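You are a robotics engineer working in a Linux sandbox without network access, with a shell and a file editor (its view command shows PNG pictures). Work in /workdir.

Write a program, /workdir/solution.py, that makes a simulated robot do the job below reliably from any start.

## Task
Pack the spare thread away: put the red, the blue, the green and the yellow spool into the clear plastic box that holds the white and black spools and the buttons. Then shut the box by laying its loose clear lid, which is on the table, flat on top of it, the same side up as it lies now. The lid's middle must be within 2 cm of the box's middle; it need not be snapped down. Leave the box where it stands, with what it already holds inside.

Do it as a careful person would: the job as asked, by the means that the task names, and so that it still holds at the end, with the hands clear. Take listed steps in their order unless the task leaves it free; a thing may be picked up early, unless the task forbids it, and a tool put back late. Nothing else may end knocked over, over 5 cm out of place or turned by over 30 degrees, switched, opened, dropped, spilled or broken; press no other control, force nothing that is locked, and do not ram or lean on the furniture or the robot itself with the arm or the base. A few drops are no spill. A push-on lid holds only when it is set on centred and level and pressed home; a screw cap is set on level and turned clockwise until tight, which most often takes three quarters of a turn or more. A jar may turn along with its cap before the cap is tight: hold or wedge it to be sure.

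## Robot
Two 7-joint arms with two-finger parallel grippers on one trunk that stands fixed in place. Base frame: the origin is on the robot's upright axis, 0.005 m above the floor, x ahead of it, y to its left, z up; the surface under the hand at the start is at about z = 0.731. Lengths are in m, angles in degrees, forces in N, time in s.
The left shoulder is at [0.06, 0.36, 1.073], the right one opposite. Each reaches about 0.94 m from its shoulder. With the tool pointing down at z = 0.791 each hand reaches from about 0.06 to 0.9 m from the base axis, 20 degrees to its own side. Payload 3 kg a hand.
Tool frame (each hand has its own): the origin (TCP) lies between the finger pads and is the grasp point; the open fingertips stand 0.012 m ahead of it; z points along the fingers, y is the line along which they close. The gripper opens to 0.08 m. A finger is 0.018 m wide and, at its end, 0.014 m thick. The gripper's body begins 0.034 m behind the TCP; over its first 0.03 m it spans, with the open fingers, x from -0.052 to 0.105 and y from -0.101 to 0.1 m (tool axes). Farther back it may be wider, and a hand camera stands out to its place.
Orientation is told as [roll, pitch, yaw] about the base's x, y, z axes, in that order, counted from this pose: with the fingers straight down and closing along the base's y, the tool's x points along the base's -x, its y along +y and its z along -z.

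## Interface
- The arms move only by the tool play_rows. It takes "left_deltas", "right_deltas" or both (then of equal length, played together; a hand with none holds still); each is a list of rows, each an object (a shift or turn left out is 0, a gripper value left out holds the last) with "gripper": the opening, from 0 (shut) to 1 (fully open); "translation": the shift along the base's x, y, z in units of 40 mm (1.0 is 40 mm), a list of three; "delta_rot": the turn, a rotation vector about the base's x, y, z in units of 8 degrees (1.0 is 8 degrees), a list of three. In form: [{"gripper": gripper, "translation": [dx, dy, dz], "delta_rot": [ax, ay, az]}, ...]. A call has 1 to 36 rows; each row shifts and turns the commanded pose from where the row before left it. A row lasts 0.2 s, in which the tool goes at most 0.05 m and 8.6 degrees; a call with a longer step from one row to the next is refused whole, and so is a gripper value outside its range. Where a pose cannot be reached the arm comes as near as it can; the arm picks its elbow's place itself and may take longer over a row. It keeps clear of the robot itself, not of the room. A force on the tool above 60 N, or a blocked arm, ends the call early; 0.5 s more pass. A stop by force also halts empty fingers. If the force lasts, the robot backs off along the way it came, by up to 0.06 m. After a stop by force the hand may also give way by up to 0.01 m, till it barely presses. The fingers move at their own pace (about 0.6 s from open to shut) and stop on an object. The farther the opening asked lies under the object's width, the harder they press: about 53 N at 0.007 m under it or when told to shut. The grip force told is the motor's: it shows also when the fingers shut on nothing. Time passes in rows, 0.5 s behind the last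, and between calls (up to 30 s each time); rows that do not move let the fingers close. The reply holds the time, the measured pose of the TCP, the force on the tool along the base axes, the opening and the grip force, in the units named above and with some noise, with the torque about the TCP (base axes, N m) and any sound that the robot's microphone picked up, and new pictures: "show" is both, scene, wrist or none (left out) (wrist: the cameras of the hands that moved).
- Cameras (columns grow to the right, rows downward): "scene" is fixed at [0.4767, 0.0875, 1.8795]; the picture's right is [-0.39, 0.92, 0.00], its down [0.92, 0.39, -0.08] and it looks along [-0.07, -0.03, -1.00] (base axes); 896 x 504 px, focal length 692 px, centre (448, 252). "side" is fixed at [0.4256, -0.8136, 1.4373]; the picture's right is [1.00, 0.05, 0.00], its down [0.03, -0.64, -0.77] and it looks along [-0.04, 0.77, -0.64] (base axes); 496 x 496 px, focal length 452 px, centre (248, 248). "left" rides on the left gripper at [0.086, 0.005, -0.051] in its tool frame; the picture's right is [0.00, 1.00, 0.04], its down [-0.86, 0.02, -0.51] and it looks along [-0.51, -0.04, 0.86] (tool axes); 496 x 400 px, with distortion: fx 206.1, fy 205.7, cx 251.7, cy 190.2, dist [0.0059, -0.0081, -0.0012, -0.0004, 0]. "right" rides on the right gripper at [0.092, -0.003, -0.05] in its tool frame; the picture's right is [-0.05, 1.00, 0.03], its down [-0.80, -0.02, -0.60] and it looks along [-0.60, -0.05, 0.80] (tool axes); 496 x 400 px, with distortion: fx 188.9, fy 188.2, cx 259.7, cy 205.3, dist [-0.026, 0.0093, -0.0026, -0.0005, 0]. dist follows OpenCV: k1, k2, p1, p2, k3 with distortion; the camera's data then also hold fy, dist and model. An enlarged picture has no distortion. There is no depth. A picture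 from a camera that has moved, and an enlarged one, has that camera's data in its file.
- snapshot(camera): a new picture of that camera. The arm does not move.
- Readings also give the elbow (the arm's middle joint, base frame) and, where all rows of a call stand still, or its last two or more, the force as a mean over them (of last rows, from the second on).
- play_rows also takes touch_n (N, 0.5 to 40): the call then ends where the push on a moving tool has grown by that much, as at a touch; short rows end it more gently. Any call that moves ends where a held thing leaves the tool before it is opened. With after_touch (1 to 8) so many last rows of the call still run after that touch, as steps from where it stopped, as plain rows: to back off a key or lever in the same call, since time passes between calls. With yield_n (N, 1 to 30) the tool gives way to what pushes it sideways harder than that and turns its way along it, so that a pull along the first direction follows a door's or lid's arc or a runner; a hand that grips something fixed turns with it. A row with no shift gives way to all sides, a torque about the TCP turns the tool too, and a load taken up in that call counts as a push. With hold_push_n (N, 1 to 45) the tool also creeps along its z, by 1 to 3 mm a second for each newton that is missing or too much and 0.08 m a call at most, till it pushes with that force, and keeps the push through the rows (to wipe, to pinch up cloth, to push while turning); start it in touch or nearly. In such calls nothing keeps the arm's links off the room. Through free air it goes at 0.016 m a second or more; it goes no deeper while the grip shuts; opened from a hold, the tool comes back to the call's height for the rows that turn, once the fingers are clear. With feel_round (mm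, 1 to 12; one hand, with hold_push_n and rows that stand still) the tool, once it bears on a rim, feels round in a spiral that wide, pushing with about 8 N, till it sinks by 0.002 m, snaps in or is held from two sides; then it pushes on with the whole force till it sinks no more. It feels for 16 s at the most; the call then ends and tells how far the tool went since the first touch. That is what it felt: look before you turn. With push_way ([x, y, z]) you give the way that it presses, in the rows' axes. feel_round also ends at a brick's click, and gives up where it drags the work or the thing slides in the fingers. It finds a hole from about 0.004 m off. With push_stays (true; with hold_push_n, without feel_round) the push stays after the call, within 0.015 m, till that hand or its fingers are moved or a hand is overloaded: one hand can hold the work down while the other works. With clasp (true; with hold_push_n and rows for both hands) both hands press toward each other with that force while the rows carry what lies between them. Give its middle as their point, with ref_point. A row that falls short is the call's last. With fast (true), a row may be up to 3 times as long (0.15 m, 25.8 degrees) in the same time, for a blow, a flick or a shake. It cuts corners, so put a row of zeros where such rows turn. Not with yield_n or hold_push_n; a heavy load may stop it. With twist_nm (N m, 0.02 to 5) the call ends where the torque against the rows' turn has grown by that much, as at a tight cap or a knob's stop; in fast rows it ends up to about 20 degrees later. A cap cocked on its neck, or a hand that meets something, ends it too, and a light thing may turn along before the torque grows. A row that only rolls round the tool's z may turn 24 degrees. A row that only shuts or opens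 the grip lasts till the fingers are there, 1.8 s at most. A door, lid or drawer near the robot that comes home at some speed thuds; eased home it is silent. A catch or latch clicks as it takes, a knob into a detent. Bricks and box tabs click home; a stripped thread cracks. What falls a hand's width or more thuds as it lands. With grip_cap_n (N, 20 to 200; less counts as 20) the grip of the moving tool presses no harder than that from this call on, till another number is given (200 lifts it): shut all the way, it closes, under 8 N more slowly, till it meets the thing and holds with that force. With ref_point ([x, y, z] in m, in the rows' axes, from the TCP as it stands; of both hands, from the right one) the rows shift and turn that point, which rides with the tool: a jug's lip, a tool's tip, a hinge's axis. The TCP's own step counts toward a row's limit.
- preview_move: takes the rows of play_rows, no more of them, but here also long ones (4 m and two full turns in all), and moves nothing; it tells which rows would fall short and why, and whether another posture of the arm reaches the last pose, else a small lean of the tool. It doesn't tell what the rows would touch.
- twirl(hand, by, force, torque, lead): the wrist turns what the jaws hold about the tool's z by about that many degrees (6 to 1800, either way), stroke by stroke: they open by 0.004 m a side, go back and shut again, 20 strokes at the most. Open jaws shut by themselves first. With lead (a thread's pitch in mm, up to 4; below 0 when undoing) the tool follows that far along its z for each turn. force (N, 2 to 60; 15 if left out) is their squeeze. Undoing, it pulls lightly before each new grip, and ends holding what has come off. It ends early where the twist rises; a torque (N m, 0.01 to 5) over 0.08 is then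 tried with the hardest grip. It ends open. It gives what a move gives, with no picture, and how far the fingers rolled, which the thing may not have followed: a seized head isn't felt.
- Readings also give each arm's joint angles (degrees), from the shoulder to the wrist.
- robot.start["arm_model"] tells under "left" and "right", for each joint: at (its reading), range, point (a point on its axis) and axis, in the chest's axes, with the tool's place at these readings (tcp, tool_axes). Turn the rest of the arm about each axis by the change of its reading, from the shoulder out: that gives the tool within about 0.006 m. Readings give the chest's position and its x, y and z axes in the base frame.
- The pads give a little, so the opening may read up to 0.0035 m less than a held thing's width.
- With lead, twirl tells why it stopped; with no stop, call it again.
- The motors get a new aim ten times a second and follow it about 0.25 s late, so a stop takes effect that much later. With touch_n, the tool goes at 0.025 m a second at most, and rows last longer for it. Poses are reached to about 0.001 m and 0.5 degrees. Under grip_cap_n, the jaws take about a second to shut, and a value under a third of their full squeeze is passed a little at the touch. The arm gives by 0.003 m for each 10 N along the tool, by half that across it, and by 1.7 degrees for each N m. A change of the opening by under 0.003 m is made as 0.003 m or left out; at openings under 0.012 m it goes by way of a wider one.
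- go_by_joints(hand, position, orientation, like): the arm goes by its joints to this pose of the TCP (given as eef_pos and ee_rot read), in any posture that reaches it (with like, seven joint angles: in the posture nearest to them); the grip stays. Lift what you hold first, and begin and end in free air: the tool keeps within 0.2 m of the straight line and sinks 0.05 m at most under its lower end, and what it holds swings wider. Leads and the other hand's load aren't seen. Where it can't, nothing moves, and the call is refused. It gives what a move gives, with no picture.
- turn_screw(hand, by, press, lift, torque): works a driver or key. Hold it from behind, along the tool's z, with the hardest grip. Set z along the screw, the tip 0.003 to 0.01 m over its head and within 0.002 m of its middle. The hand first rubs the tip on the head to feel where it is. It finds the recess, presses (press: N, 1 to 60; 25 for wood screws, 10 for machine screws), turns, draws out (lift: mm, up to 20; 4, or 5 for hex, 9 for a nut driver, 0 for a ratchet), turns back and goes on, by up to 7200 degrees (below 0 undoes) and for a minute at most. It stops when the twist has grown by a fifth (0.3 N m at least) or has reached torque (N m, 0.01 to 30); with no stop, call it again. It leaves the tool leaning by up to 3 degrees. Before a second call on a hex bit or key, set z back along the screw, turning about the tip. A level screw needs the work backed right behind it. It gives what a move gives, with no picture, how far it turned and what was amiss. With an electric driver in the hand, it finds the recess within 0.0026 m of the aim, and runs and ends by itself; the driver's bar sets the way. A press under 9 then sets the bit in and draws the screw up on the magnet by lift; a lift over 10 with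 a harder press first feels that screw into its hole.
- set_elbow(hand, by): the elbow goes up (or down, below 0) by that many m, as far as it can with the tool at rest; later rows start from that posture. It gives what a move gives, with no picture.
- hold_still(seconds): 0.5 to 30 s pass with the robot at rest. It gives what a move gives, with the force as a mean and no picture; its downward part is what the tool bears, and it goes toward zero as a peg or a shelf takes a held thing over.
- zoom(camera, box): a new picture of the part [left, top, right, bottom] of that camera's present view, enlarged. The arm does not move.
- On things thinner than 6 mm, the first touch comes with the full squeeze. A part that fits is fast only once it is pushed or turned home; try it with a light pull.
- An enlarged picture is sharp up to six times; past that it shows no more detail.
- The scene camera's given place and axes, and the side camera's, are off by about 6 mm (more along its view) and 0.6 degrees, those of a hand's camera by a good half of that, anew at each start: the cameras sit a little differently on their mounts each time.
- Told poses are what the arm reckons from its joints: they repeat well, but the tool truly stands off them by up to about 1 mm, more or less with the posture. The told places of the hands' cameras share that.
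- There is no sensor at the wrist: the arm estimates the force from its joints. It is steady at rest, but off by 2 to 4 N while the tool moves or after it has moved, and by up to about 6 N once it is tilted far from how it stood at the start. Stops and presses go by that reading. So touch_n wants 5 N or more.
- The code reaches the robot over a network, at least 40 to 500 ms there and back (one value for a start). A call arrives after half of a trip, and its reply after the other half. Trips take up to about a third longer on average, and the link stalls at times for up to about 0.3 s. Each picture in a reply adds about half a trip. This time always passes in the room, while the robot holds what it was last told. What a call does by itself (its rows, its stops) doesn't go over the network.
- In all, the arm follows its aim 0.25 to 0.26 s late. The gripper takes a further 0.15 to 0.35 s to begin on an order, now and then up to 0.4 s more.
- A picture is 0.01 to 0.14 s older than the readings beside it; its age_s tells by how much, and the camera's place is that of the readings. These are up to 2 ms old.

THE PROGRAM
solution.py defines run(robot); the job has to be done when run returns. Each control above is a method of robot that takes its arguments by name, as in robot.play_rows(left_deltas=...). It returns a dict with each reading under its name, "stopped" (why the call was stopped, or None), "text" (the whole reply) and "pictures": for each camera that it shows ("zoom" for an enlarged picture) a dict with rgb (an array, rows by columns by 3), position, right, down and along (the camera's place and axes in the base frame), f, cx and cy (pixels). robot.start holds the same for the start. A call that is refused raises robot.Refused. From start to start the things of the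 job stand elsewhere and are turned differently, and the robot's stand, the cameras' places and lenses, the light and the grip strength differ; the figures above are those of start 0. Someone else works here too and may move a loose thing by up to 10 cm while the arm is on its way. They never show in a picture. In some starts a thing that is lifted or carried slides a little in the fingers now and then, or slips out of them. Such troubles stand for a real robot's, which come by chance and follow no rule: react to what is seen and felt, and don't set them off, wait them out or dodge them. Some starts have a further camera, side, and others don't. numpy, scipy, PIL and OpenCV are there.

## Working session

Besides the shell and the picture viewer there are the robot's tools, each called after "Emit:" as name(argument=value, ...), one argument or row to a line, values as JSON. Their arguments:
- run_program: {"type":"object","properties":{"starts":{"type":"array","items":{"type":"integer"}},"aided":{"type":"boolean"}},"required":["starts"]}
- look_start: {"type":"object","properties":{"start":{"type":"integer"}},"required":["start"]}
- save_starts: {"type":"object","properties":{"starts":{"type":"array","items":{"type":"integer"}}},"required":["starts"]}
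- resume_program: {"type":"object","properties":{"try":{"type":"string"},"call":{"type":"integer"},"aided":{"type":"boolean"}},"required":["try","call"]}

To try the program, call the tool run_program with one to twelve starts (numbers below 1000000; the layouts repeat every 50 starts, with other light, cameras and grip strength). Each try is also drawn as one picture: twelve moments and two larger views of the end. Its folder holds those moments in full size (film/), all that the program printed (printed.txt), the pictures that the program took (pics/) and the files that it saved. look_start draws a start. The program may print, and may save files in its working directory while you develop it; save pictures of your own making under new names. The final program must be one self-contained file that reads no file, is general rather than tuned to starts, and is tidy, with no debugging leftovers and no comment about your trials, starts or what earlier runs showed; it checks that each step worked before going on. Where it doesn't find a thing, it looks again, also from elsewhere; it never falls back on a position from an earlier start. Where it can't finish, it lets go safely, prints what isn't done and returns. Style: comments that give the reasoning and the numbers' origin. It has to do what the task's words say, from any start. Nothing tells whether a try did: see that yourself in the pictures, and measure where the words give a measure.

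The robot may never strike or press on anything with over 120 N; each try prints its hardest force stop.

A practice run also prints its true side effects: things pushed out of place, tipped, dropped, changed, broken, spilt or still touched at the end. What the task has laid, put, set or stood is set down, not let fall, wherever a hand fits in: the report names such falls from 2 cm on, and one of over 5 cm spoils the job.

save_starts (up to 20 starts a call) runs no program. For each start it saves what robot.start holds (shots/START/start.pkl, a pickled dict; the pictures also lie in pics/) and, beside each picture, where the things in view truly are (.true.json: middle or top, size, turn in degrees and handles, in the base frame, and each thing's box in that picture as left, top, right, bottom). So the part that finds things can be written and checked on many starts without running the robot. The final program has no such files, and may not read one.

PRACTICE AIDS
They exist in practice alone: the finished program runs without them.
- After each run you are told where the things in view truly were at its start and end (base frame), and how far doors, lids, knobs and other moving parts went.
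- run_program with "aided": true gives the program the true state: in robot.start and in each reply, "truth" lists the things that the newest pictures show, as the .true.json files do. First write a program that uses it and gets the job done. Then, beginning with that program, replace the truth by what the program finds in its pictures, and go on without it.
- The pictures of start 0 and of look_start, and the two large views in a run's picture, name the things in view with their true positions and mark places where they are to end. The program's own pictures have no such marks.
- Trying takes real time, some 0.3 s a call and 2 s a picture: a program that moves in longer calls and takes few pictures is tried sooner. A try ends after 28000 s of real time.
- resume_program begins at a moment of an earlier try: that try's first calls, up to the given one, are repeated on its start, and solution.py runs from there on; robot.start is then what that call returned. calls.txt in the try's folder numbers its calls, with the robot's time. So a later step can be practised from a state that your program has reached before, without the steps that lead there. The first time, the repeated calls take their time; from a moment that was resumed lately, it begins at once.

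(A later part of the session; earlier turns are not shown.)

```bash
cd /workdir && ls && wc -l src/*.py && cat build.sh && cat src/h_job.py
```

```text
aided.py
base.py
build.sh
dev.py
ds.py
ed.py
exp1.py
exp_clasp.py
hook_drag.py
hook_drop.py
hook_lid.py
hook_slip.py
hook_tip.py
lay.py
lib.py
mont.py
pics
runs
shots
showlog.py
sm.py
solution.py
src
src_bak1
src_bak2
start0
summ.py
t1.py
t10.py
t11.py
t12.py
t13.py
t14.py
t15.py
t16.py
t17.py
t18.py
t19.py
t2.py
t20.py
t21.py
t22.py
t23.py
t24.py
t25.py
t26.py
t27.py
t28.py
t29.py
t3.py
t30.py
t31.py
t32.py
t33.py
t4.py
t5.py
t6.py
t7.py
t8.py
t9.py
t_cal.py
  125 src/a_geom.py
   75 src/b_calib.py
   29 src/c_colour.py
  166 src/d_clear.py
  141 src/e_spools.py
  165 src/f_arms.py
  175 src/g_plan.py
  392 src/h_job.py
 1268 total
#!/bin/bash
# build.sh [dev [hookfile]]
cd /workdir; cat src/*.py > solution.py
if [ "$1" = dev ]; then
  if [ -n "$2" ]; then sed "/#HOOK/r $2" dev.py >> solution.py; else cat dev.py >> solution.py; fi
fi
python -m pyflakes solution.py 2>/dev/null | head; python -c "import solution"

# --------------------------------------------------------------------- job

class Job:
    def __init__(self, robot):
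        self.arms = Arms(robot)
        self.room = Room(self.arms.unreached)
        self.tried = []  # spools as they were seen before each attempt to take one
        self.held = None  # the hand that has a spool and the pose in which it took it
        self.open_box = None  # the box, its spools and the views of them, as last seen without the lid
        self.slides = 0  # of the lid on the table
        self.lid_was_lifted = self.lid_slipped = False
        self.doubted_box = None  # the box as it was known when it didn't show under the carried lid

    # ------------------------------------------------------------- looking

    def survey(self):
        """Find the table's height and the cameras' mounting errors from the wood's grain."""
        arms = self.arms
        arms.park(*HANDS)
        places = {hand: np.array([0.52, 0.31 * SIDE[hand]]) for hand in HANDS}
        scene, guesses = arms.look("scene"), []
        for hand in HANDS:  # from the height at which the hands park, as the table's isn't known yet
            arms.fly(hand, viewing_pose(at_height(places[hand], 0.8), 0.4, 0, 25))
            guesses.append(rough_table_height(scene, arms.look(hand), places[hand]))
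        z = max(guesses, key=lambda guess: guess[1])[0]
        if not 0.62 < z < 0.92:
            raise Trouble("the table top wasn't made out")
        arms.free_air = z + 0.2
        arms.park(*HANDS)
        tiles = [arms.look("scene", np.array([0.52, y, z]), 0.2) for y in (0.36, 0, -0.36)]
        pairs = []
        for hand, own_tiles in zip(HANDS, (tiles[:2], tiles[1:])):
            # Turning the hand between pictures tells a mount's error from an error in the height.
            for yaw, pitch in ((0, 25), (50, 0), (-60, 20), (-125, 0)):
                arms.fly(hand, viewing_pose(at_height(places[hand], z), 0.33, SIDE[hand] * yaw, pitch))
                view = arms.look(hand)
                pairs += [(view, tile, places[hand]) for tile in own_tiles]
            arms.park(hand)
        self.room.table, agreeing = calibrate(pairs, arms.mounts, z)
        if np.reshape(agreeing, (2, -1)).sum(1).min() < 40:
            for mount in arms.mounts.values():
                mount[:] = 0
            raise Trouble("the cameras don't agree on the table top")

    def overhead_views(self, hand, target, height, radius, offsets=(-0.045, 0.045)):
        """Pictures from straight above a place. Two that are a little apart have their glare in different spots."""
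        self.arms.park(OTHER[hand])
        poses = [Pose(target + height * UP - axes @ [0.09, 0, -0.05], axes) for axes in (tool_axes(yaw, 30) for yaw in range(0, 360, 15))]
        pose = min(poses, key=lambda pose: awkwardness(hand, pose))
        views = []
        for offset in offsets:
            self.arms.fly(hand, shifted(pose, offset * pose.axes[:, 1]))
            views.append(self.arms.look(hand, target, radius))
        return views

    def lookouts(self, enlarged):
        """Views of the table as (view, middle, reach): the scene camera's first, then the hands'."""
        places = [np.array([0.52, y, self.room.table]) for y in (0.36, 0, -0.36)]
        for place in places if enlarged else places[1:2]:
            self.arms.park(*HANDS)
            yield (self.arms.look("scene", place, 0.25), place, 0.3) if enlarged else (self.arms.look("scene"), place, (0.34, 0.75))
        for y in (0.4, 0.13, -0.13, -0.4):
            place = np.array([0.5, y, self.room.table])
            yield self.overhead_views("left" if y > 0 else "right", place, 0.42, 0.3, [0])[0], place, 0.33

    def box_views(self, box):
        return self.overhead_views("left", at_height(box.centre, box.top), 0.28, 0.18)

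    def inspect_box(self, guess):
        """Measure the box and what it holds from above. Tells whether it is there, with spools in it."""
        room = self.room
        views = self.box_views(guess)
        box = clear_thing_near(guess, views, BOX_LENGTHS)
        if box is None:
            return False
        floor, height = room.table + BOX_FLOOR, room.spool_height or SPOOL_HEIGHT * box.size
        grid, carried = Grid(box.centre, 0.16, 0.001), [spool.colour for spool in self.tried]
        first, second = (spools_in(view, grid, floor, height, carried) for view in views)
        inside = []
        for spool in sorted(first + second + dark_spools(views, grid, floor + height, SPOOL_RADIUS * height),
                            key=lambda spool: spool.axis is not None):
            twice = any(other.colour == spool.colour if spool.colour else length(other.xy - spool.xy) < 0.015
                        for other in inside)
            if box.distance(spool.xy) < -0.01 and not twice:
                inside.append(spool)
        if not inside:
            return False
        if room.spool_height is None:
            in_first = [spool for spool in first if box.distance(spool.xy) < 0]
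            height = meeting_height(views, in_first, second, floor + height) - floor
        room.box, room.inside, room.spool_height, room.litter = box, inside, height, litter_in(box, views, 0.014)[0]
        self.open_box = box, inside, views
        return True

    def find_box(self):
        for view, middle, reach in self.lookouts(enlarged=False):
            found = clear_candidates(view, Grid(middle, reach, 0.003), BOX, BOX_LENGTHS[1::2], self.room.table)
            if any(self.inspect_box(slab) for slab, dark in found[:3] if dark > SOMETHING_DARK):
                return
        raise Trouble("the box wasn't found")

    def note_spools(self, view, middle, reach):
        """Bring the list of spools that are still to be packed up to date. Gives those seen."""
        room = self.room
        seen = [spool for spool in spools_in(view, Grid(middle, reach, 0.001), room.table, room.spool_height)
                if spool.colour in room.missing() and room.box.distance(spool.xy) > 0]
        room.outside = [spool for spool in room.outside if not near(spool, seen, 0.03)] + seen
        return seen

    def next_spool(self):
        """A spool to pack. What merely looks like one fails the close look and so goes to the back of the queue."""
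        def queue():
            return sorted(self.room.outside, key=lambda spool: (len(near(spool, self.tried, 0.02)), spool.axis is not None))

        def fresh():
            return {spool.colour for spool in queue() if len(near(spool, self.tried, 0.02)) < 2}

        if not any(spool.axis is None for spool in self.room.outside):
            for count, lookout in enumerate(self.lookouts(enlarged=True)):
                self.note_spools(*lookout)
                if count >= 1 and fresh():
                    break
        if not self.room.outside:
            raise Trouble("no spool was found")
        return queue()[0]

    # -------------------------------------------------------------- spools

    def reach_for(self, spool):
        """Bring open fingers to just over a spool, looking twice on the way down, as it may have been moved."""
        arms, room = self.arms, self.room
        for _ in range(4):
            hand, grip, width = room.best_grip(spool)
            arms.park(OTHER[hand])
            arms.fly(hand, shifted(grip, 0.1 * UP))
            arms.fingers(hand, width + 0.022)
            for above in (0.1, 0.04):
                arms.move({hand: shifted(grip, above * UP)}, step=0.02)
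                middle = at_height(spool.xy, room.table + room.spool_height / 2)
                seen = near(spool, self.note_spools(arms.look(hand, middle, 0.075), middle, 0.13), 0.13)
                if not seen:
                    raise Trouble(f"the {spool.colour} spool isn't where it was seen")
                before, spool = spool, min(seen, key=lambda other: length(other.xy - middle[:2]))
                if not same_lie(before, spool):
                    break
                grip = shifted(grip, at_height(spool.xy - before.xy, 0.0))
            else:
                arms.move({hand: shifted(grip, 0.035 * UP)})
                return spool, hand, grip, width
        raise Trouble(f"the {spool.colour} spool doesn't stay in place")

    def set_down(self, hand, pose):
        """Lower a spool till it stands. It may have slid down in the fingers, so the last 20 mm are felt."""
        arms = self.arms
        arms.lower({hand: shifted(pose, 0.02 * UP)})
        arms.feel(hand, shifted(pose, -0.003 * UP))
        arms.fingers(hand, arms.gap(hand) + 0.010)
        self.held = None
        arms.move({hand: shifted(arms.aim[hand], 0.04 * UP)}, step=0.008)

    def put_back(self):
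        """A spool that is still in the fingers after a failed step goes back to where it came from."""
        if self.held:
            hand, grip = self.held
            self.arms.rest()  # empty fingers need time to shut
            if self.arms.gap(hand) > SPOOL_RADIUS * self.room.spool_height:
                self.arms.park(OTHER[hand])
                self.arms.fly(hand, shifted(grip, 0.1 * UP))
                self.set_down(hand, grip)
            self.held = None

    def box_in_place(self, camera):
        """Whether a spool that stood in the box shows where it stood; if so, nobody has moved the box."""
        room = self.room
        top = room.table + BOX_FLOOR + room.spool_height
        view = self.arms.look(camera, at_height(room.box.centre, top), 0.13)
        seen = standing_spools(view, Grid(room.box.centre, 0.13, 0.001), top, SPOOL_RADIUS * room.spool_height)
        return any(length(spool.xy - known.xy) < 0.007 for spool in seen for known in room.inside)

    def pack(self, spool):
        arms, room = self.arms, self.room
        self.tried.append(spool)
        spool, hand, grip, width = self.reach_for(spool)
        radius = room.spool_height * (SPOOL_RADIUS if spool.axis is None else 0.53)
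        if arms.feel(hand, grip) > 0.007:
            raise Trouble(f"the fingers met something on their way to the {spool.colour} spool")
        arms.move({hand: grip})
        arms.fingers(hand, 0)
        if abs(arms.gap(hand) - width) > 0.007:
            arms.fingers(hand, max(arms.gap(hand), width) + 0.015)
            raise Trouble(f"the grip missed the {spool.colour} spool")
        self.held = hand, grip
        spot = room.best_spot(hand, grip, radius, width + 0.010)
        carry = grip.place[2] + room.box.top - room.table + 0.02  # the spool's foot 2 cm over the rim
        arms.move({hand: at_level(grip, carry)}, step=0.02)
        arms.move({hand: at_level(spot, carry)})
        if not self.box_in_place(hand):
            self.find_box()
            spot = room.best_spot(hand, grip, radius, width + 0.010)
            arms.park(OTHER[hand])
            arms.fly(hand, at_level(spot, carry))
        if arms.gap(hand) < width / 2:
            raise Trouble(f"the {spool.colour} spool slipped out")
        self.set_down(hand, spot)

    def pack_spools(self):
        room = self.room
        self.put_back()
        room.outside = []
        self.find_box()
        while room.missing():
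            missing = len(room.missing())
            spool = self.next_spool()
            self.pack(spool)
            if not self.inspect_box(room.box) or len(room.missing()) >= missing:
                raise Trouble(f"the {spool.colour} spool doesn't show in the box")
            room.outside = [other for other in room.outside if other.colour in room.missing()]

    # ----------------------------------------------------------------- lid

    def find_lid(self):
        """The lid on the table, with its side 0 to the left."""
        room, size = self.room, LID_TO_BOX * self.room.box.size
        for view, middle, reach in self.lookouts(enlarged=False):
            found = clear_candidates(view, Grid(middle, reach, 0.003), LID, [size], room.table)
            found.sort(key=lambda candidate: candidate[1] > SOMETHING_DARK)
            for guess in [slab for slab, _ in found if room.box.distance(slab.centre) > 0.04][:3]:
                hand = "left" if guess.centre[1] > 0 else "right"
                views = self.overhead_views(hand, at_height(guess.centre, guess.top), 0.3, 0.18)
                lid = clear_thing_near(guess, views, size + 0.003 * np.arange(-2, 3))
                # A tray may have the same outline, but isn't bare. The margin leaves out what overhangs the table.
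                if lid and litter_in(lid, views, 0.035)[1] < 0.25:
                    return lid.moved(lid.centre, lid.yaw % 180)
                if self.lid_slipped and room.crowds_box(guess) and litter_in(guess, views, 0.035)[1] < 0.05:
                    return guess  # it leans on the box, so the close views don't agree on its outline
        raise Trouble("the lid wasn't found")

    def touch_table(self, hand, pose):
        """Feel for the table beside the thin lid. Gives the shift with which the fingertips just graze it."""
        arms = self.arms
        arms.lower({hand: shifted(pose, 0.013 * UP)})
        above = arms.feel(hand, shifted(pose, -0.004 * UP), step=0.0005) - 0.004  # slowly, as nothing cushions it
        if above > 0.004:  # about half the lid's thickness
            raise Trouble("a finger came down on the lid or on something else")
        arms.move({hand: shifted(pose, above * UP)})
        return above * UP

    def approach_lid(self, hand, pose):
        """Bring one open hand to where a slide of the lid begins."""
        if self.slides >= 6:  # two or three make room; if twice as many don't, more may do harm
            raise Trouble("sliding doesn't bring the lid where both hands get at it")
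        self.arms.park(OTHER[hand])
        self.arms.fingers(hand, OPEN)
        self.arms.fly(hand, pose)
        self.slides += 1

    def push_lid(self, hand, start, end):
        self.approach_lid(hand, shifted(start, 0.055 * UP))
        level = self.touch_table(hand, start) + 0.001 * UP
        back = 0.012 * (start.place - end.place) / length(start.place - end.place)
        for pose in (start, end, shifted(end, back)):
            self.arms.move({hand: shifted(pose, level)}, step=0.006)

    def drag_lid(self, hand, pose, way):
        """The pads grip the lid better than the table does. Keeping the push up, they follow a leaning lid down."""
        arms = self.arms
        self.approach_lid(hand, at_level(pose, self.room.box.top + 0.05))
        arms.feel(hand, shifted(pose, -0.003 * UP))
        arms.move({hand: shifted(arms.aim[hand], way)}, step=0.002, hold_push_n=8)
        arms.aim[hand] = arms.pose(hand)

    def squeeze(self, lid, idle):
        """The force with which the hands press the lid between them."""
        push = {hand: (self.arms.force(hand) - idle[hand])[:2] @ turn2(lid.yaw)[:, 0] for hand in HANDS}
        return (push["left"] - push["right"]) / 2

    def reach_round(self, lid):
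        """Set both hands down beside the lid, looking twice on the way, as it may have been moved.
        Gives each hand's shift from the level of the lid's foot to the one at which it can close in."""
        arms, box, beside = self.arms, self.room.box, clasp_poses(lid, 0.014)
        for hand in reversed(HANDS):
            arms.fingers(hand, OPEN)
            arms.fly(hand, shifted(beside[hand], 0.19 * UP))
        if lid.foot > box.foot:
            # It lies askew on the box. A hand has to stay over the rim, but an end that sticks out hangs a little lower.
            level = {hand: UP * (0.003 if box.distance(pose.place[:2]) < 0.02 else -0.003)
                     for hand, pose in clasp_poses(lid, 0).items()}
            arms.lower({hand: shifted(pose, level[hand]) for hand, pose in beside.items()})
            return level
        for above in (0.14, 0.055):
            arms.move({hand: shifted(pose, above * UP) for hand, pose in beside.items()}, step=0.02)
            seen = lid_around(lid, [arms.look(hand, at_height(lid.centre, lid.top), 0.17) for hand in HANDS])
            if not (seen and seen.is_at(lid, 0.009)):
                raise Trouble("the lid isn't where it was seen")
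        return {hand: self.touch_table(hand, pose) for hand, pose in beside.items()}

    def check_box_under_lid(self):
        """The arms hide much of the box now. If the same doubt has proved wrong before, that was the reason."""
        box = self.room.box
        if not any(self.box_in_place(camera) for camera in self.arms.mounts):
            doubted, self.doubted_box = self.doubted_box, box
            if doubted is None or length(doubted.centre - box.centre) > 0.005:
                raise Trouble("the box doesn't show under the lid")

    def lay_lid(self, lid):
        arms, room = self.arms, self.room
        level = self.reach_round(lid)
        arms.rest()
        idle = {hand: arms.force(hand) for hand in HANDS}

        def hold(at, out, step):
            arms.move({hand: shifted(pose, level[hand]) for hand, pose in clasp_poses(at, out).items()}, step, 2)

        # The arms give by 1.5 mm for each 10 N, and the wrists by about as much again.
        for out in np.arange(-0.004, -0.0095, -0.001):
            hold(lid, out, 0.002)
            if self.squeeze(lid, idle) > CLASP_FORCE:
                break
        else:
            hold(lid, 0.014, 0.004)
            raise Trouble("the lid isn't between the hands")
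        self.lid_was_lifted = True
        passed = [lid]
        try:
            for at in room.lid_path(lid):
                hold(at, out, 0.007)
                passed.append(at)
                if self.squeeze(at, idle) < 0.4 * CLASP_FORCE:
                    raise Trouble("the lid slipped")
            self.check_box_under_lid()
        except Trouble:
            if self.squeeze(at, idle) > 4:  # more than the estimate's error, so still held: back the way it came
                for at in reversed(passed):
                    hold(at, out, 0.005)
                hold(lid, 0.016, 0.002)
            raise
        # The two arms don't give alike under the squeeze, so go by where they are.
        astray = np.mean([arms.pose(hand).place - arms.aim[hand].place for hand in HANDS], 0)
        # The hands part when the skirt has gone 2 mm over the rim, or rests on it.
        for above, gap in ((0.008, out), (-0.002, out), (-0.002, 0.016)):
            hold(at.moved(at.centre - astray[:2], foot=room.box.top + above), gap, 0.002)

    def lid_on_box(self):
        """The lid if it lies on the box in any way, else None. It may have nudged the box, so the box is followed."""
        room, (box, inside, before) = self.room, self.open_box
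        views = self.box_views(box)
        shift = drift(inside, room.table + BOX_FLOOR + room.spool_height, before, views)
        room.box, room.inside = box.moved(box.centre + shift), [spool._replace(xy=spool.xy + shift) for spool in inside]
        return lid_around(Slab(LID, room.box.centre, box.yaw, LID_TO_BOX * box.size, box.top - 0.002), views, before)

    def close_box(self):
        """Look, take the next step that the lid needs, and look again."""
        room = self.room
        for _ in range(9):
            if self.lid_was_lifted:
                lid = self.lid_on_box()
                if lid and lid.is_at(room.box, 0.011):  # leaves room for the measuring error within the task's 2 cm
                    return
                if lid:
                    self.lay_lid(lid.moved(lid.centre, lid.yaw % 180))
                    continue
                self.pack_spools()  # the lid didn't get there, so make sure of the box and what it holds
                self.lid_was_lifted, self.lid_slipped = False, True
            lid = self.find_lid()
            if room.crowds_box(lid):
                self.drag_lid(*room.best_drag(lid))
            elif push := room.best_push(lid):
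                self.push_lid(*push)
            else:
                self.lay_lid(lid)
        raise Trouble("the lid doesn't go where it should")


def run(robot):
    job = Job(robot)

    def attempt(step, times):
        for _ in range(times):
            try:
                step()
                return True
            except (Trouble, robot.Refused) as trouble:
                print("Looking again:", trouble)
        return False

    if not (attempt(job.survey, 3) and attempt(job.pack_spools, 10)):
        print(f"Not done: these spools aren't in the box: {', '.join(job.room.missing())}. The box is still open.")
    elif not attempt(job.close_box, 5):
        print("Not done: the spools are in the box, but the lid isn't on it.")
    attempt(job.put_back, 2)
    attempt(lambda: job.arms.park(*HANDS), 2)
```

```bash
cd /workdir && cat src/f_arms.py src/g_plan.py
```

```text
# -------------------------------------------------------------------- arms

Pose = namedtuple("Pose", "place axes")


class Trouble(Exception):
    """A step didn't work. The job looks again and makes a new attempt."""


def shifted(pose, by):
    return Pose(pose.place + by, pose.axes)


def at_level(pose, z):
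    return Pose(at_height(pose.place, z), pose.axes)


def posture(hand, pose):
    """The distance from shoulder to wrist and the last joint's angle that a pose takes.
    By the arm model the wrist is 0.207 m behind the TCP and 0.088 m beside the tool's axis."""
    x, y, z = (pose.place - SHOULDER[hand]) @ pose.axes
    return np.hypot(z - 0.207, np.hypot(x, y) - 0.088), (SIDE[hand] * np.degrees(np.arctan2(-y, -x)) + 225) % 360 - 225


def strain(hand, pose):
    """How far a pose is out of easy reach, in metres; a degree counts as a millimetre. By the arm model the
    wrist gets 0.21 to 0.72 m from the shoulder, and the last joint turns 164 degrees either side of -45.
    The hand also has to pass the other shoulder; each of the two takes about 0.13 m."""
    stretch, roll = posture(hand, pose)
    crowding = 0.26 - length((pose.place - SHOULDER[OTHER[hand]])[:2])
    return max(0, 0.23 - stretch, stretch - 0.69, crowding) + max(0, abs(roll + 45) - 140) / 1000


def awkwardness(hand, pose):
    """From 0 in the middle of the arm's range to about 1 at its ends."""
    stretch, roll = posture(hand, pose)
    return ((stretch - 0.47) / 0.23) ** 2 + ((roll + 45) / 140) ** 2


class Arms:
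    """Moves and pictures. Rows count from the commanded pose, so that pose is kept here as `aim`."""

    def __init__(self, robot):
        self.robot, self.state = robot, robot.start
        self.aim = {hand: self.pose(hand) for hand in HANDS}
        self.start_pose = dict(self.aim)
        self.mounts = {camera: np.zeros(6) for camera in ("scene",) + HANDS}
        self.free_air = 0.0  # the level above which the hands meet nothing; set once the table is known
        self.unreached = []  # (hand, pose) that the robot couldn't take

    def pose(self, hand):
        return Pose(np.array(self.state[hand + "_eef_pos"]), turn("xyz", self.state[hand + "_ee_rot"]) @ DOWN)

    def force(self, hand):
        return np.array(self.state[hand + "_force"])

    def gap(self, hand):
        return self.state[hand + "_finger_gap"]

    def rest(self):
        self.state = self.robot.hold_still(seconds=0.5)

    def fingers(self, hand, opening):
        self.state = self.robot.play_rows(**{hand + "_deltas": [{"gripper": float(min(1, opening / OPEN))}]},
                                          grip_cap_n=GRIP_FORCE)

    def play(self, goals, step, angle, **options):
        """Go straight to the goals by at most `step` metres and `angle` degrees a row. Tells whether it got there."""
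        ways = {hand: (goal.place - self.aim[hand].place,
                       Rotation.from_matrix(goal.axes @ self.aim[hand].axes.T).as_rotvec(degrees=True))
                for hand, goal in goals.items()}
        count = 1 + int(max(max(length(shift) / step, length(spin) / angle) for shift, spin in ways.values()))
        rows = {hand + "_deltas": {"translation": (shift / count / 0.04).tolist(), "delta_rot": (spin / count / 8).tolist()}
                for hand, (shift, spin) in ways.items()}
        for done in range(0, count, 36):
            self.state = self.robot.play_rows(**{key: [row] * min(36, count - done) for key, row in rows.items()}, **options)
            short = [(hand, goal) for hand, goal in goals.items() if f"{hand} hand out of reach" in self.state["text"]]
            self.unreached += short
            if self.state["stopped"] or short:
                self.aim.update({hand: self.pose(hand) for hand in goals})
                if short:
                    raise Trouble("a pose was out of reach")
                return False
        self.aim.update(goals)
        return True

    def move(self, goals, step=0.03, angle=7, **options):
        if not self.play(goals, step, angle, **options):
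            raise Trouble(f"a move was stopped: {self.state['stopped']}")

    def lower(self, goals):
        """Go down among things. No touch is expected, so one of twice the force estimate's worst error ends the step."""
        self.move(goals, step=0.004, touch_n=12)

    def feel(self, hand, goal, step=0.001):
        """Creep down to the goal or to a touch, and tell how far over the goal it ended. 6 N is just over the force
        estimate's error, so a stop that comes far too early may be noise, and it goes on once more."""
        for _ in range(2):
            if self.play({hand: goal}, step, 2, touch_n=6) or self.pose(hand).place[2] < goal.place[2] + 0.007:
                break
        return self.pose(hand).place[2] - goal.place[2]

    def rise(self):
        """Both hands go up together: when they hold the lid, one forearm may be over the other hand."""
        low = {hand: at_level(pose, self.free_air) for hand, pose in self.aim.items()
               if pose.place[2] < self.free_air - 0.01}
        if low:
            self.move(low)

    def fly(self, hand, goal):
        """Up, across and down. Going by joints puts the elbow up again, from where long rows let it drift."""
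        if length(goal.place - self.aim[hand].place) < 0.001 and np.allclose(goal.axes, self.aim[hand].axes):
            return
        self.rise()
        above = at_level(goal, max(goal.place[2], self.free_air))
        x, y, _ = above.place - SHOULDER[hand]
        elbow_up = [-SIDE[hand] * np.degrees(np.arctan2(y, x)), 10, 0, 130, 0, 45, posture(hand, above)[1]]
        try:
            self.state = self.robot.go_by_joints(
                hand=hand, position=above.place.tolist(), like=[float(angle) for angle in elbow_up],
                orientation=Rotation.from_matrix(above.axes @ DOWN).as_euler("xyz", degrees=True).tolist())
        except self.robot.Refused as refusal:
            self.unreached.append((hand, goal))
            raise Trouble(f"the {hand} arm can't get there ({refusal})") from None
        self.aim[hand] = self.pose(hand) if self.state["stopped"] else above
        if self.state["stopped"]:
            raise Trouble(f"a move was stopped: {self.state['stopped']}")
        if above.place[2] > goal.place[2]:
            self.move({hand: goal})

    def park(self, *hands):
        """Beside the trunk: out of the scene camera's way and the other arm's."""
        parked = {hand: Pose(np.array([0.22, SIDE[hand] * 0.68, 1.15]), DOWN) for hand in HANDS}
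        for hand in hands:
            try:
                self.fly(hand, parked[hand])
            except Trouble:  # the other arm may have to make way first
                self.fly(OTHER[hand], parked[OTHER[hand]])
                self.fly(hand, parked[hand])

    def look(self, camera, centre=None, radius=None):
        """A new picture, enlarged round a level circle if one is given. Zoom's pictures have no distortion."""
        first = self.robot.start["pictures"][camera]
        size = np.array(first["rgb"].shape[1::-1])
        box = np.r_[0, 0, size]
        if camera in HANDS:
            self.rest()  # a picture is a little older than the pose told with it
        if centre is not None:
            circle = centre + at_height(radius * ring(16), 0.0)
            if camera in HANDS:  # the camera's data are those of the start, so carry the circle back there
                now, then = self.pose(camera), self.start_pose[camera]
                circle = (circle - now.place) @ now.axes @ then.axes.T + then.place
            pixels = View(first, self.mounts[camera]).pixel(circle)
            box = np.r_[np.clip(pixels.min(0), 0, size - 40), np.clip(pixels.max(0), 40, size)]
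        return View(self.robot.zoom(camera=camera, box=[int(v) for v in box])["pictures"]["zoom"], self.mounts[camera])


def viewing_pose(target, height, yaw, pitch):
    """The hand's pose that aims its camera at a target from `height` above. The camera sits at
    (0.09, 0, -0.05) on the tool; the fingers leave its view free round a line 18 degrees in from the tool's z."""
    axes = tool_axes(yaw, pitch)
    camera = target + turn("z", yaw) @ [-height * np.tan(np.radians(18 - pitch)), 0, height]
    return Pose(camera - axes @ [0.09, 0, -0.05], axes)


# ---------------------------------------------------------------- planning

# The underside of the gripper's body and of its camera, in the tool frame, from the robot's description.
BODY_POINTS = np.array([(x, y, -0.034) for x in np.linspace(-0.05, 0.05, 5) for y in np.linspace(-0.1, 0.1, 11)]
                       + [(x, y, z) for x, z in ((0.08, -0.034), (0.105, -0.034), (0.125, -0.06)) for y in (-0.03, 0, 0.03)])


def finger_points(opening):
    """The fingers' outline in the tool frame: 14 mm thick at the tips and twice that at the body."""
    return np.array([(x, side * (opening / 2 + share * thick), z)
                     for z, thick in ((0.012, 0.014), (-0.007, 0.019), (-0.034, 0.028))
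                     for x in (-0.01, 0.01) for side in (-1, 1) for share in (0, 0.5, 1)])


def edge_pose(lid, k, out, lean=2):
    """Both open fingertips `out` from side k of the lid and level with its foot, with the camera outward.
    Leaning out a little, the fingers meet the lid low down, with their very tips."""
    direction = lid.yaw + 90 * k
    axes = tool_axes(direction + 180, -lean)
    contact = at_height(lid.centre + turn2(direction)[:, 0] * (lid.half[k % 2] + out), lid.foot)
    return Pose(contact - axes @ [-0.009, 0, 0.012], axes)


def clasp_poses(lid, out):
    """The lid is wider than a gripper opens, so it is carried between the two hands, by its short sides."""
    return {"left": edge_pose(lid, 0, out), "right": edge_pose(lid, 2, out)}


class Room:
    """What is known of the table and the things on it, and where the hands fit among them."""

    def __init__(self, unreached):
        self.unreached = unreached
        self.table = self.box = self.spool_height = None
        self.inside, self.outside = [], []  # spools
        self.litter = np.zeros((0, 2))  # points of the box's floor that aren't bare

    def missing(self):
        return [colour for colour in THREADS if not any(spool.colour == colour for spool in self.inside)]

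    def strain(self, hand, pose):
        """The arm model leaves out the robot's own bulk, so poses like those that it couldn't take count as well."""
        alike = [other for other_hand, other in self.unreached if other_hand == hand
                 and length((other.place - pose.place)[:2]) < 0.035 and np.allclose(other.axes, pose.axes, atol=0.35)]
        return strain(hand, pose) + 0.03 * len(alike)

    def from_spool(self, spool, xy):
        radius = SPOOL_RADIUS * self.spool_height
        if spool.axis is None:
            return length(xy - spool.xy) - radius
        return rectangle_distance(xy, spool.xy, spool.axis, [self.spool_height / 2, radius])

    def clearance(self, pose, opening, spools=()):
        """The hand's distance from box, spools and table. Heights are the better known, so they count threefold."""
        points = np.r_[BODY_POINTS, finger_points(opening)] @ pose.axes.T + pose.place
        xy, z = points[:, :2], points[:, 2]
        gaps = [np.maximum(self.box.distance(xy), 3 * (z - self.box.top)), 3 * (z[:len(BODY_POINTS)] - self.table)]
        gaps += [np.maximum(self.from_spool(spool, xy), 3 * (z - self.table - self.spool_height)) for spool in spools]
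        return min(gap.min() for gap in gaps)

    def grips(self, spool):
        """The ways to take a spool, as (pose, width). The gripper's body doesn't fit into the box,
        so a spool is taken high up: then it reaches the floor before the body reaches the rim."""
        radius = SPOOL_RADIUS * self.spool_height
        if spool.axis is None:
            levels = np.maximum(self.box.top - np.array([0.035, 0.030]), self.table + self.spool_height - 0.012)
            return [(Pose(at_height(spool.xy, z), tool_axes(yaw)), 2 * radius) for z in levels for yaw in range(0, 360, 5)]
        turns = [(tool_axes(spool.axis + 90 * k, pitch), k % 2) for k in range(4) for pitch in (0, 20, 35)]
        return [(Pose(at_height(spool.xy, self.table + radius) - 0.006 * axes[:, 2], axes),
                 self.spool_height if by_ends else 2 * radius) for axes, by_ends in turns]

    def best_grip(self, spool):
        """(hand, pose, width): room counts first, up to 12 mm; then an upright, deep and narrow grip in easy reach."""
        others = [other for other in self.outside if other.colour != spool.colour]

        def merit(hand, pose, width):
            beyond = posture(hand, Pose(at_height(self.box.centre, self.box.top), DOWN))[0] - 0.62
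            return (min(self.clearance(pose, width + 0.022, others), 0.012) - self.strain(hand, pose) - max(beyond, 0)
                    - 0.002 * awkwardness(hand, pose) - 0.2 * pose.place[2] - 0.05 * width - 0.02 * pose.axes[2, 2])

        return max(((hand, *grip) for hand in HANDS for grip in self.grips(spool)), key=lambda choice: merit(*choice))

    def best_spot(self, hand, grip, radius, opening):
        """The pose that sets a held spool down in the box with the most room round it and the opening fingers."""
        spots = Grid(self.box.centre, 0.13, 0.003).xy.reshape(-1, 2)
        spots = spots[self.box.distance(spots) < -radius]
        level = max(grip.place[2] + BOX_FLOOR, self.box.top - 0.031)  # the gripper's body stays over the rim
        # The walls and their rounding at the floor take 8 mm all round.
        own = np.min([-self.box.distance(spots) - 0.008] + [self.from_spool(s, spots) for s in self.inside], 0) - radius
        bare = length(spots[:, None] - self.litter).min(1, initial=1) - radius  # the fingers pass over buttons
        choices = []
        for degrees in range(-150, 151, 10):
            pose = Pose(at_height(self.box.centre, level), turn("z", degrees) @ grip.axes)
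            if abs(posture(hand, pose)[1] - posture(hand, grip)[1]) > 140:
                continue  # the way there would cross the last joint's stop
            points = finger_points(opening)
            xy, tips = spots[:, None] + (points @ tool_axes(yaw_of(pose)).T)[:, :2], points[:, 2] > -0.01
            room = np.min([own, -self.box.distance(xy).max(1) - 0.004]
                          + [self.from_spool(spool, xy[:, tips]).min(1) for spool in self.inside if spool.axis is None], 0)
            merit = (3 * np.minimum(room, 0.008) + np.minimum(room, bare + 0.003)  # knocking things matters most
                     - 3 * self.strain(hand, pose) - 0.002 * awkwardness(hand, pose) - 1e-5 * abs(degrees))
            choices.append((merit.max(), Pose(at_height(spots[merit.argmax()], pose.place[2]), tool_axes(yaw_of(pose)))))
        return max(choices, key=lambda choice: choice[0])[1]

    def fault(self, hand, pose):
        """By how much an open hand lacks room or reach there, or on its way down past the shoulder's level."""
        passing = at_level(pose, max(pose.place[2], SHOULDER[hand][2] - 0.207))
        return max(0.006 - self.clearance(pose, OPEN), 0) + max(self.strain(hand, pose), strain(hand, passing))

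    def clasp_fault(self, lid):
        return sum(self.fault(hand, pose) for hand, pose in clasp_poses(lid, 0.014).items())

    def best_push(self, lid):
        """The first push, as (hand, from, to), of the shortest slide to a place where both hands get at the lid.
        None where no slide helps. Sideways the lid only goes away from the robot, as the table ends on its side."""
        def push(at, axis, distance):
            if distance == 0:
                return 0, None
            way = at_height(turn2(lid.yaw)[:, axis], 0.0) * (distance + 0.016 * np.sign(distance))
            choices = []
            for hand, lean in product(HANDS, (2, -35)):  # leaning over the lid, a hand needs no room beside it
                start = edge_pose(at, axis + 2 * (distance > 0), 0.016, lean)
                fault = self.fault(hand, start) + self.fault(hand, shifted(start, way))
                choices.append((0.03 + abs(distance) + 20 * fault + 0.002 * awkwardness(hand, start),
                                (hand, start, shifted(start, way))))
            return min(choices, key=itemgetter(0))

        along, across = turn2(lid.yaw).T
        plans = []
        for sideways in np.sign(across[0]) * np.arange(7) / 100:
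            halfway = lid.moved(lid.centre + sideways * across)
            first = push(lid, 1, sideways)
            for lengthways in np.arange(-16, 21) / 100:
                second = push(halfway, 0, lengthways)
                fault = self.clasp_fault(lid.moved(halfway.centre + lengthways * along))
                # Sideways counts more, because the table's clutter begins there.
                plans.append((first[0] + second[0] + 2 * abs(sideways) + 20 * fault, first[1] or second[1]))
        return min(plans, key=itemgetter(0))[1]

    def crowds_box(self, lid):
        """Whether there is less room between lid and box than two fingers' widths."""
        points = Grid(lid.centre, 0.15, 0.004).xy
        return self.box.distance(points[lid.distance(points) < 0]).min() < 0.036

    def best_drag(self, lid):
        """(hand, pose, shift) that draws the lid along the table, away from the box, with the fingertips on its middle."""
        way = np.array([0.01, np.copysign(0.06, lid.centre[1] - self.box.centre[1]), 0])
        poses = [Pose(at_height(lid.centre, lid.top + 0.012), tool_axes(yaw)) for yaw in range(0, 360, 10)]

        def cost(hand, pose):  # side by side as seen from the box, both fingers touch a lid that leans on it
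            in_line = abs((lid.centre - self.box.centre) @ pose.axes[:2, 1])
            return self.fault(hand, pose) + self.fault(hand, shifted(pose, way)) + 0.05 * in_line + 1e-3 * awkwardness(hand, pose)

        return *min(product(HANDS, poses), key=lambda choice: cost(*choice)), way

    def lid_path(self, lid):
        """Twelve stations from over the lid's place to over the box. The lid may turn either way,
        and the way bows out from the robot as far as the right arm needs to pass its own shoulder."""
        def path(degrees, bow):
            return [lid.moved(lid.centre + t * (self.box.centre - lid.centre) + [bow * np.sin(np.pi * t ** 0.6), 0],
                              lid.yaw + t * degrees, self.box.top + 0.02) for t in np.linspace(0, 1, 12)]

        def cost(degrees, bow):
            strains = [self.strain(hand, pose) for at in path(degrees, bow) for hand, pose in clasp_poses(at, 0).items()]
            return 10 * sum(strains) + abs(bow - max(0.45 - lid.centre[0], 0)) + abs(degrees - 25) / 1000

        least = (self.box.yaw - lid.yaw) % 180
        return path(*min(((degrees, bow) for degrees in (least, least - 180) for bow in np.arange(0, 0.17, 0.02)),
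                         key=lambda choice: cost(*choice)))


def yaw_of(pose):
    return np.degrees(np.arctan2(-pose.axes[0, 1], pose.axes[1, 1]))
```

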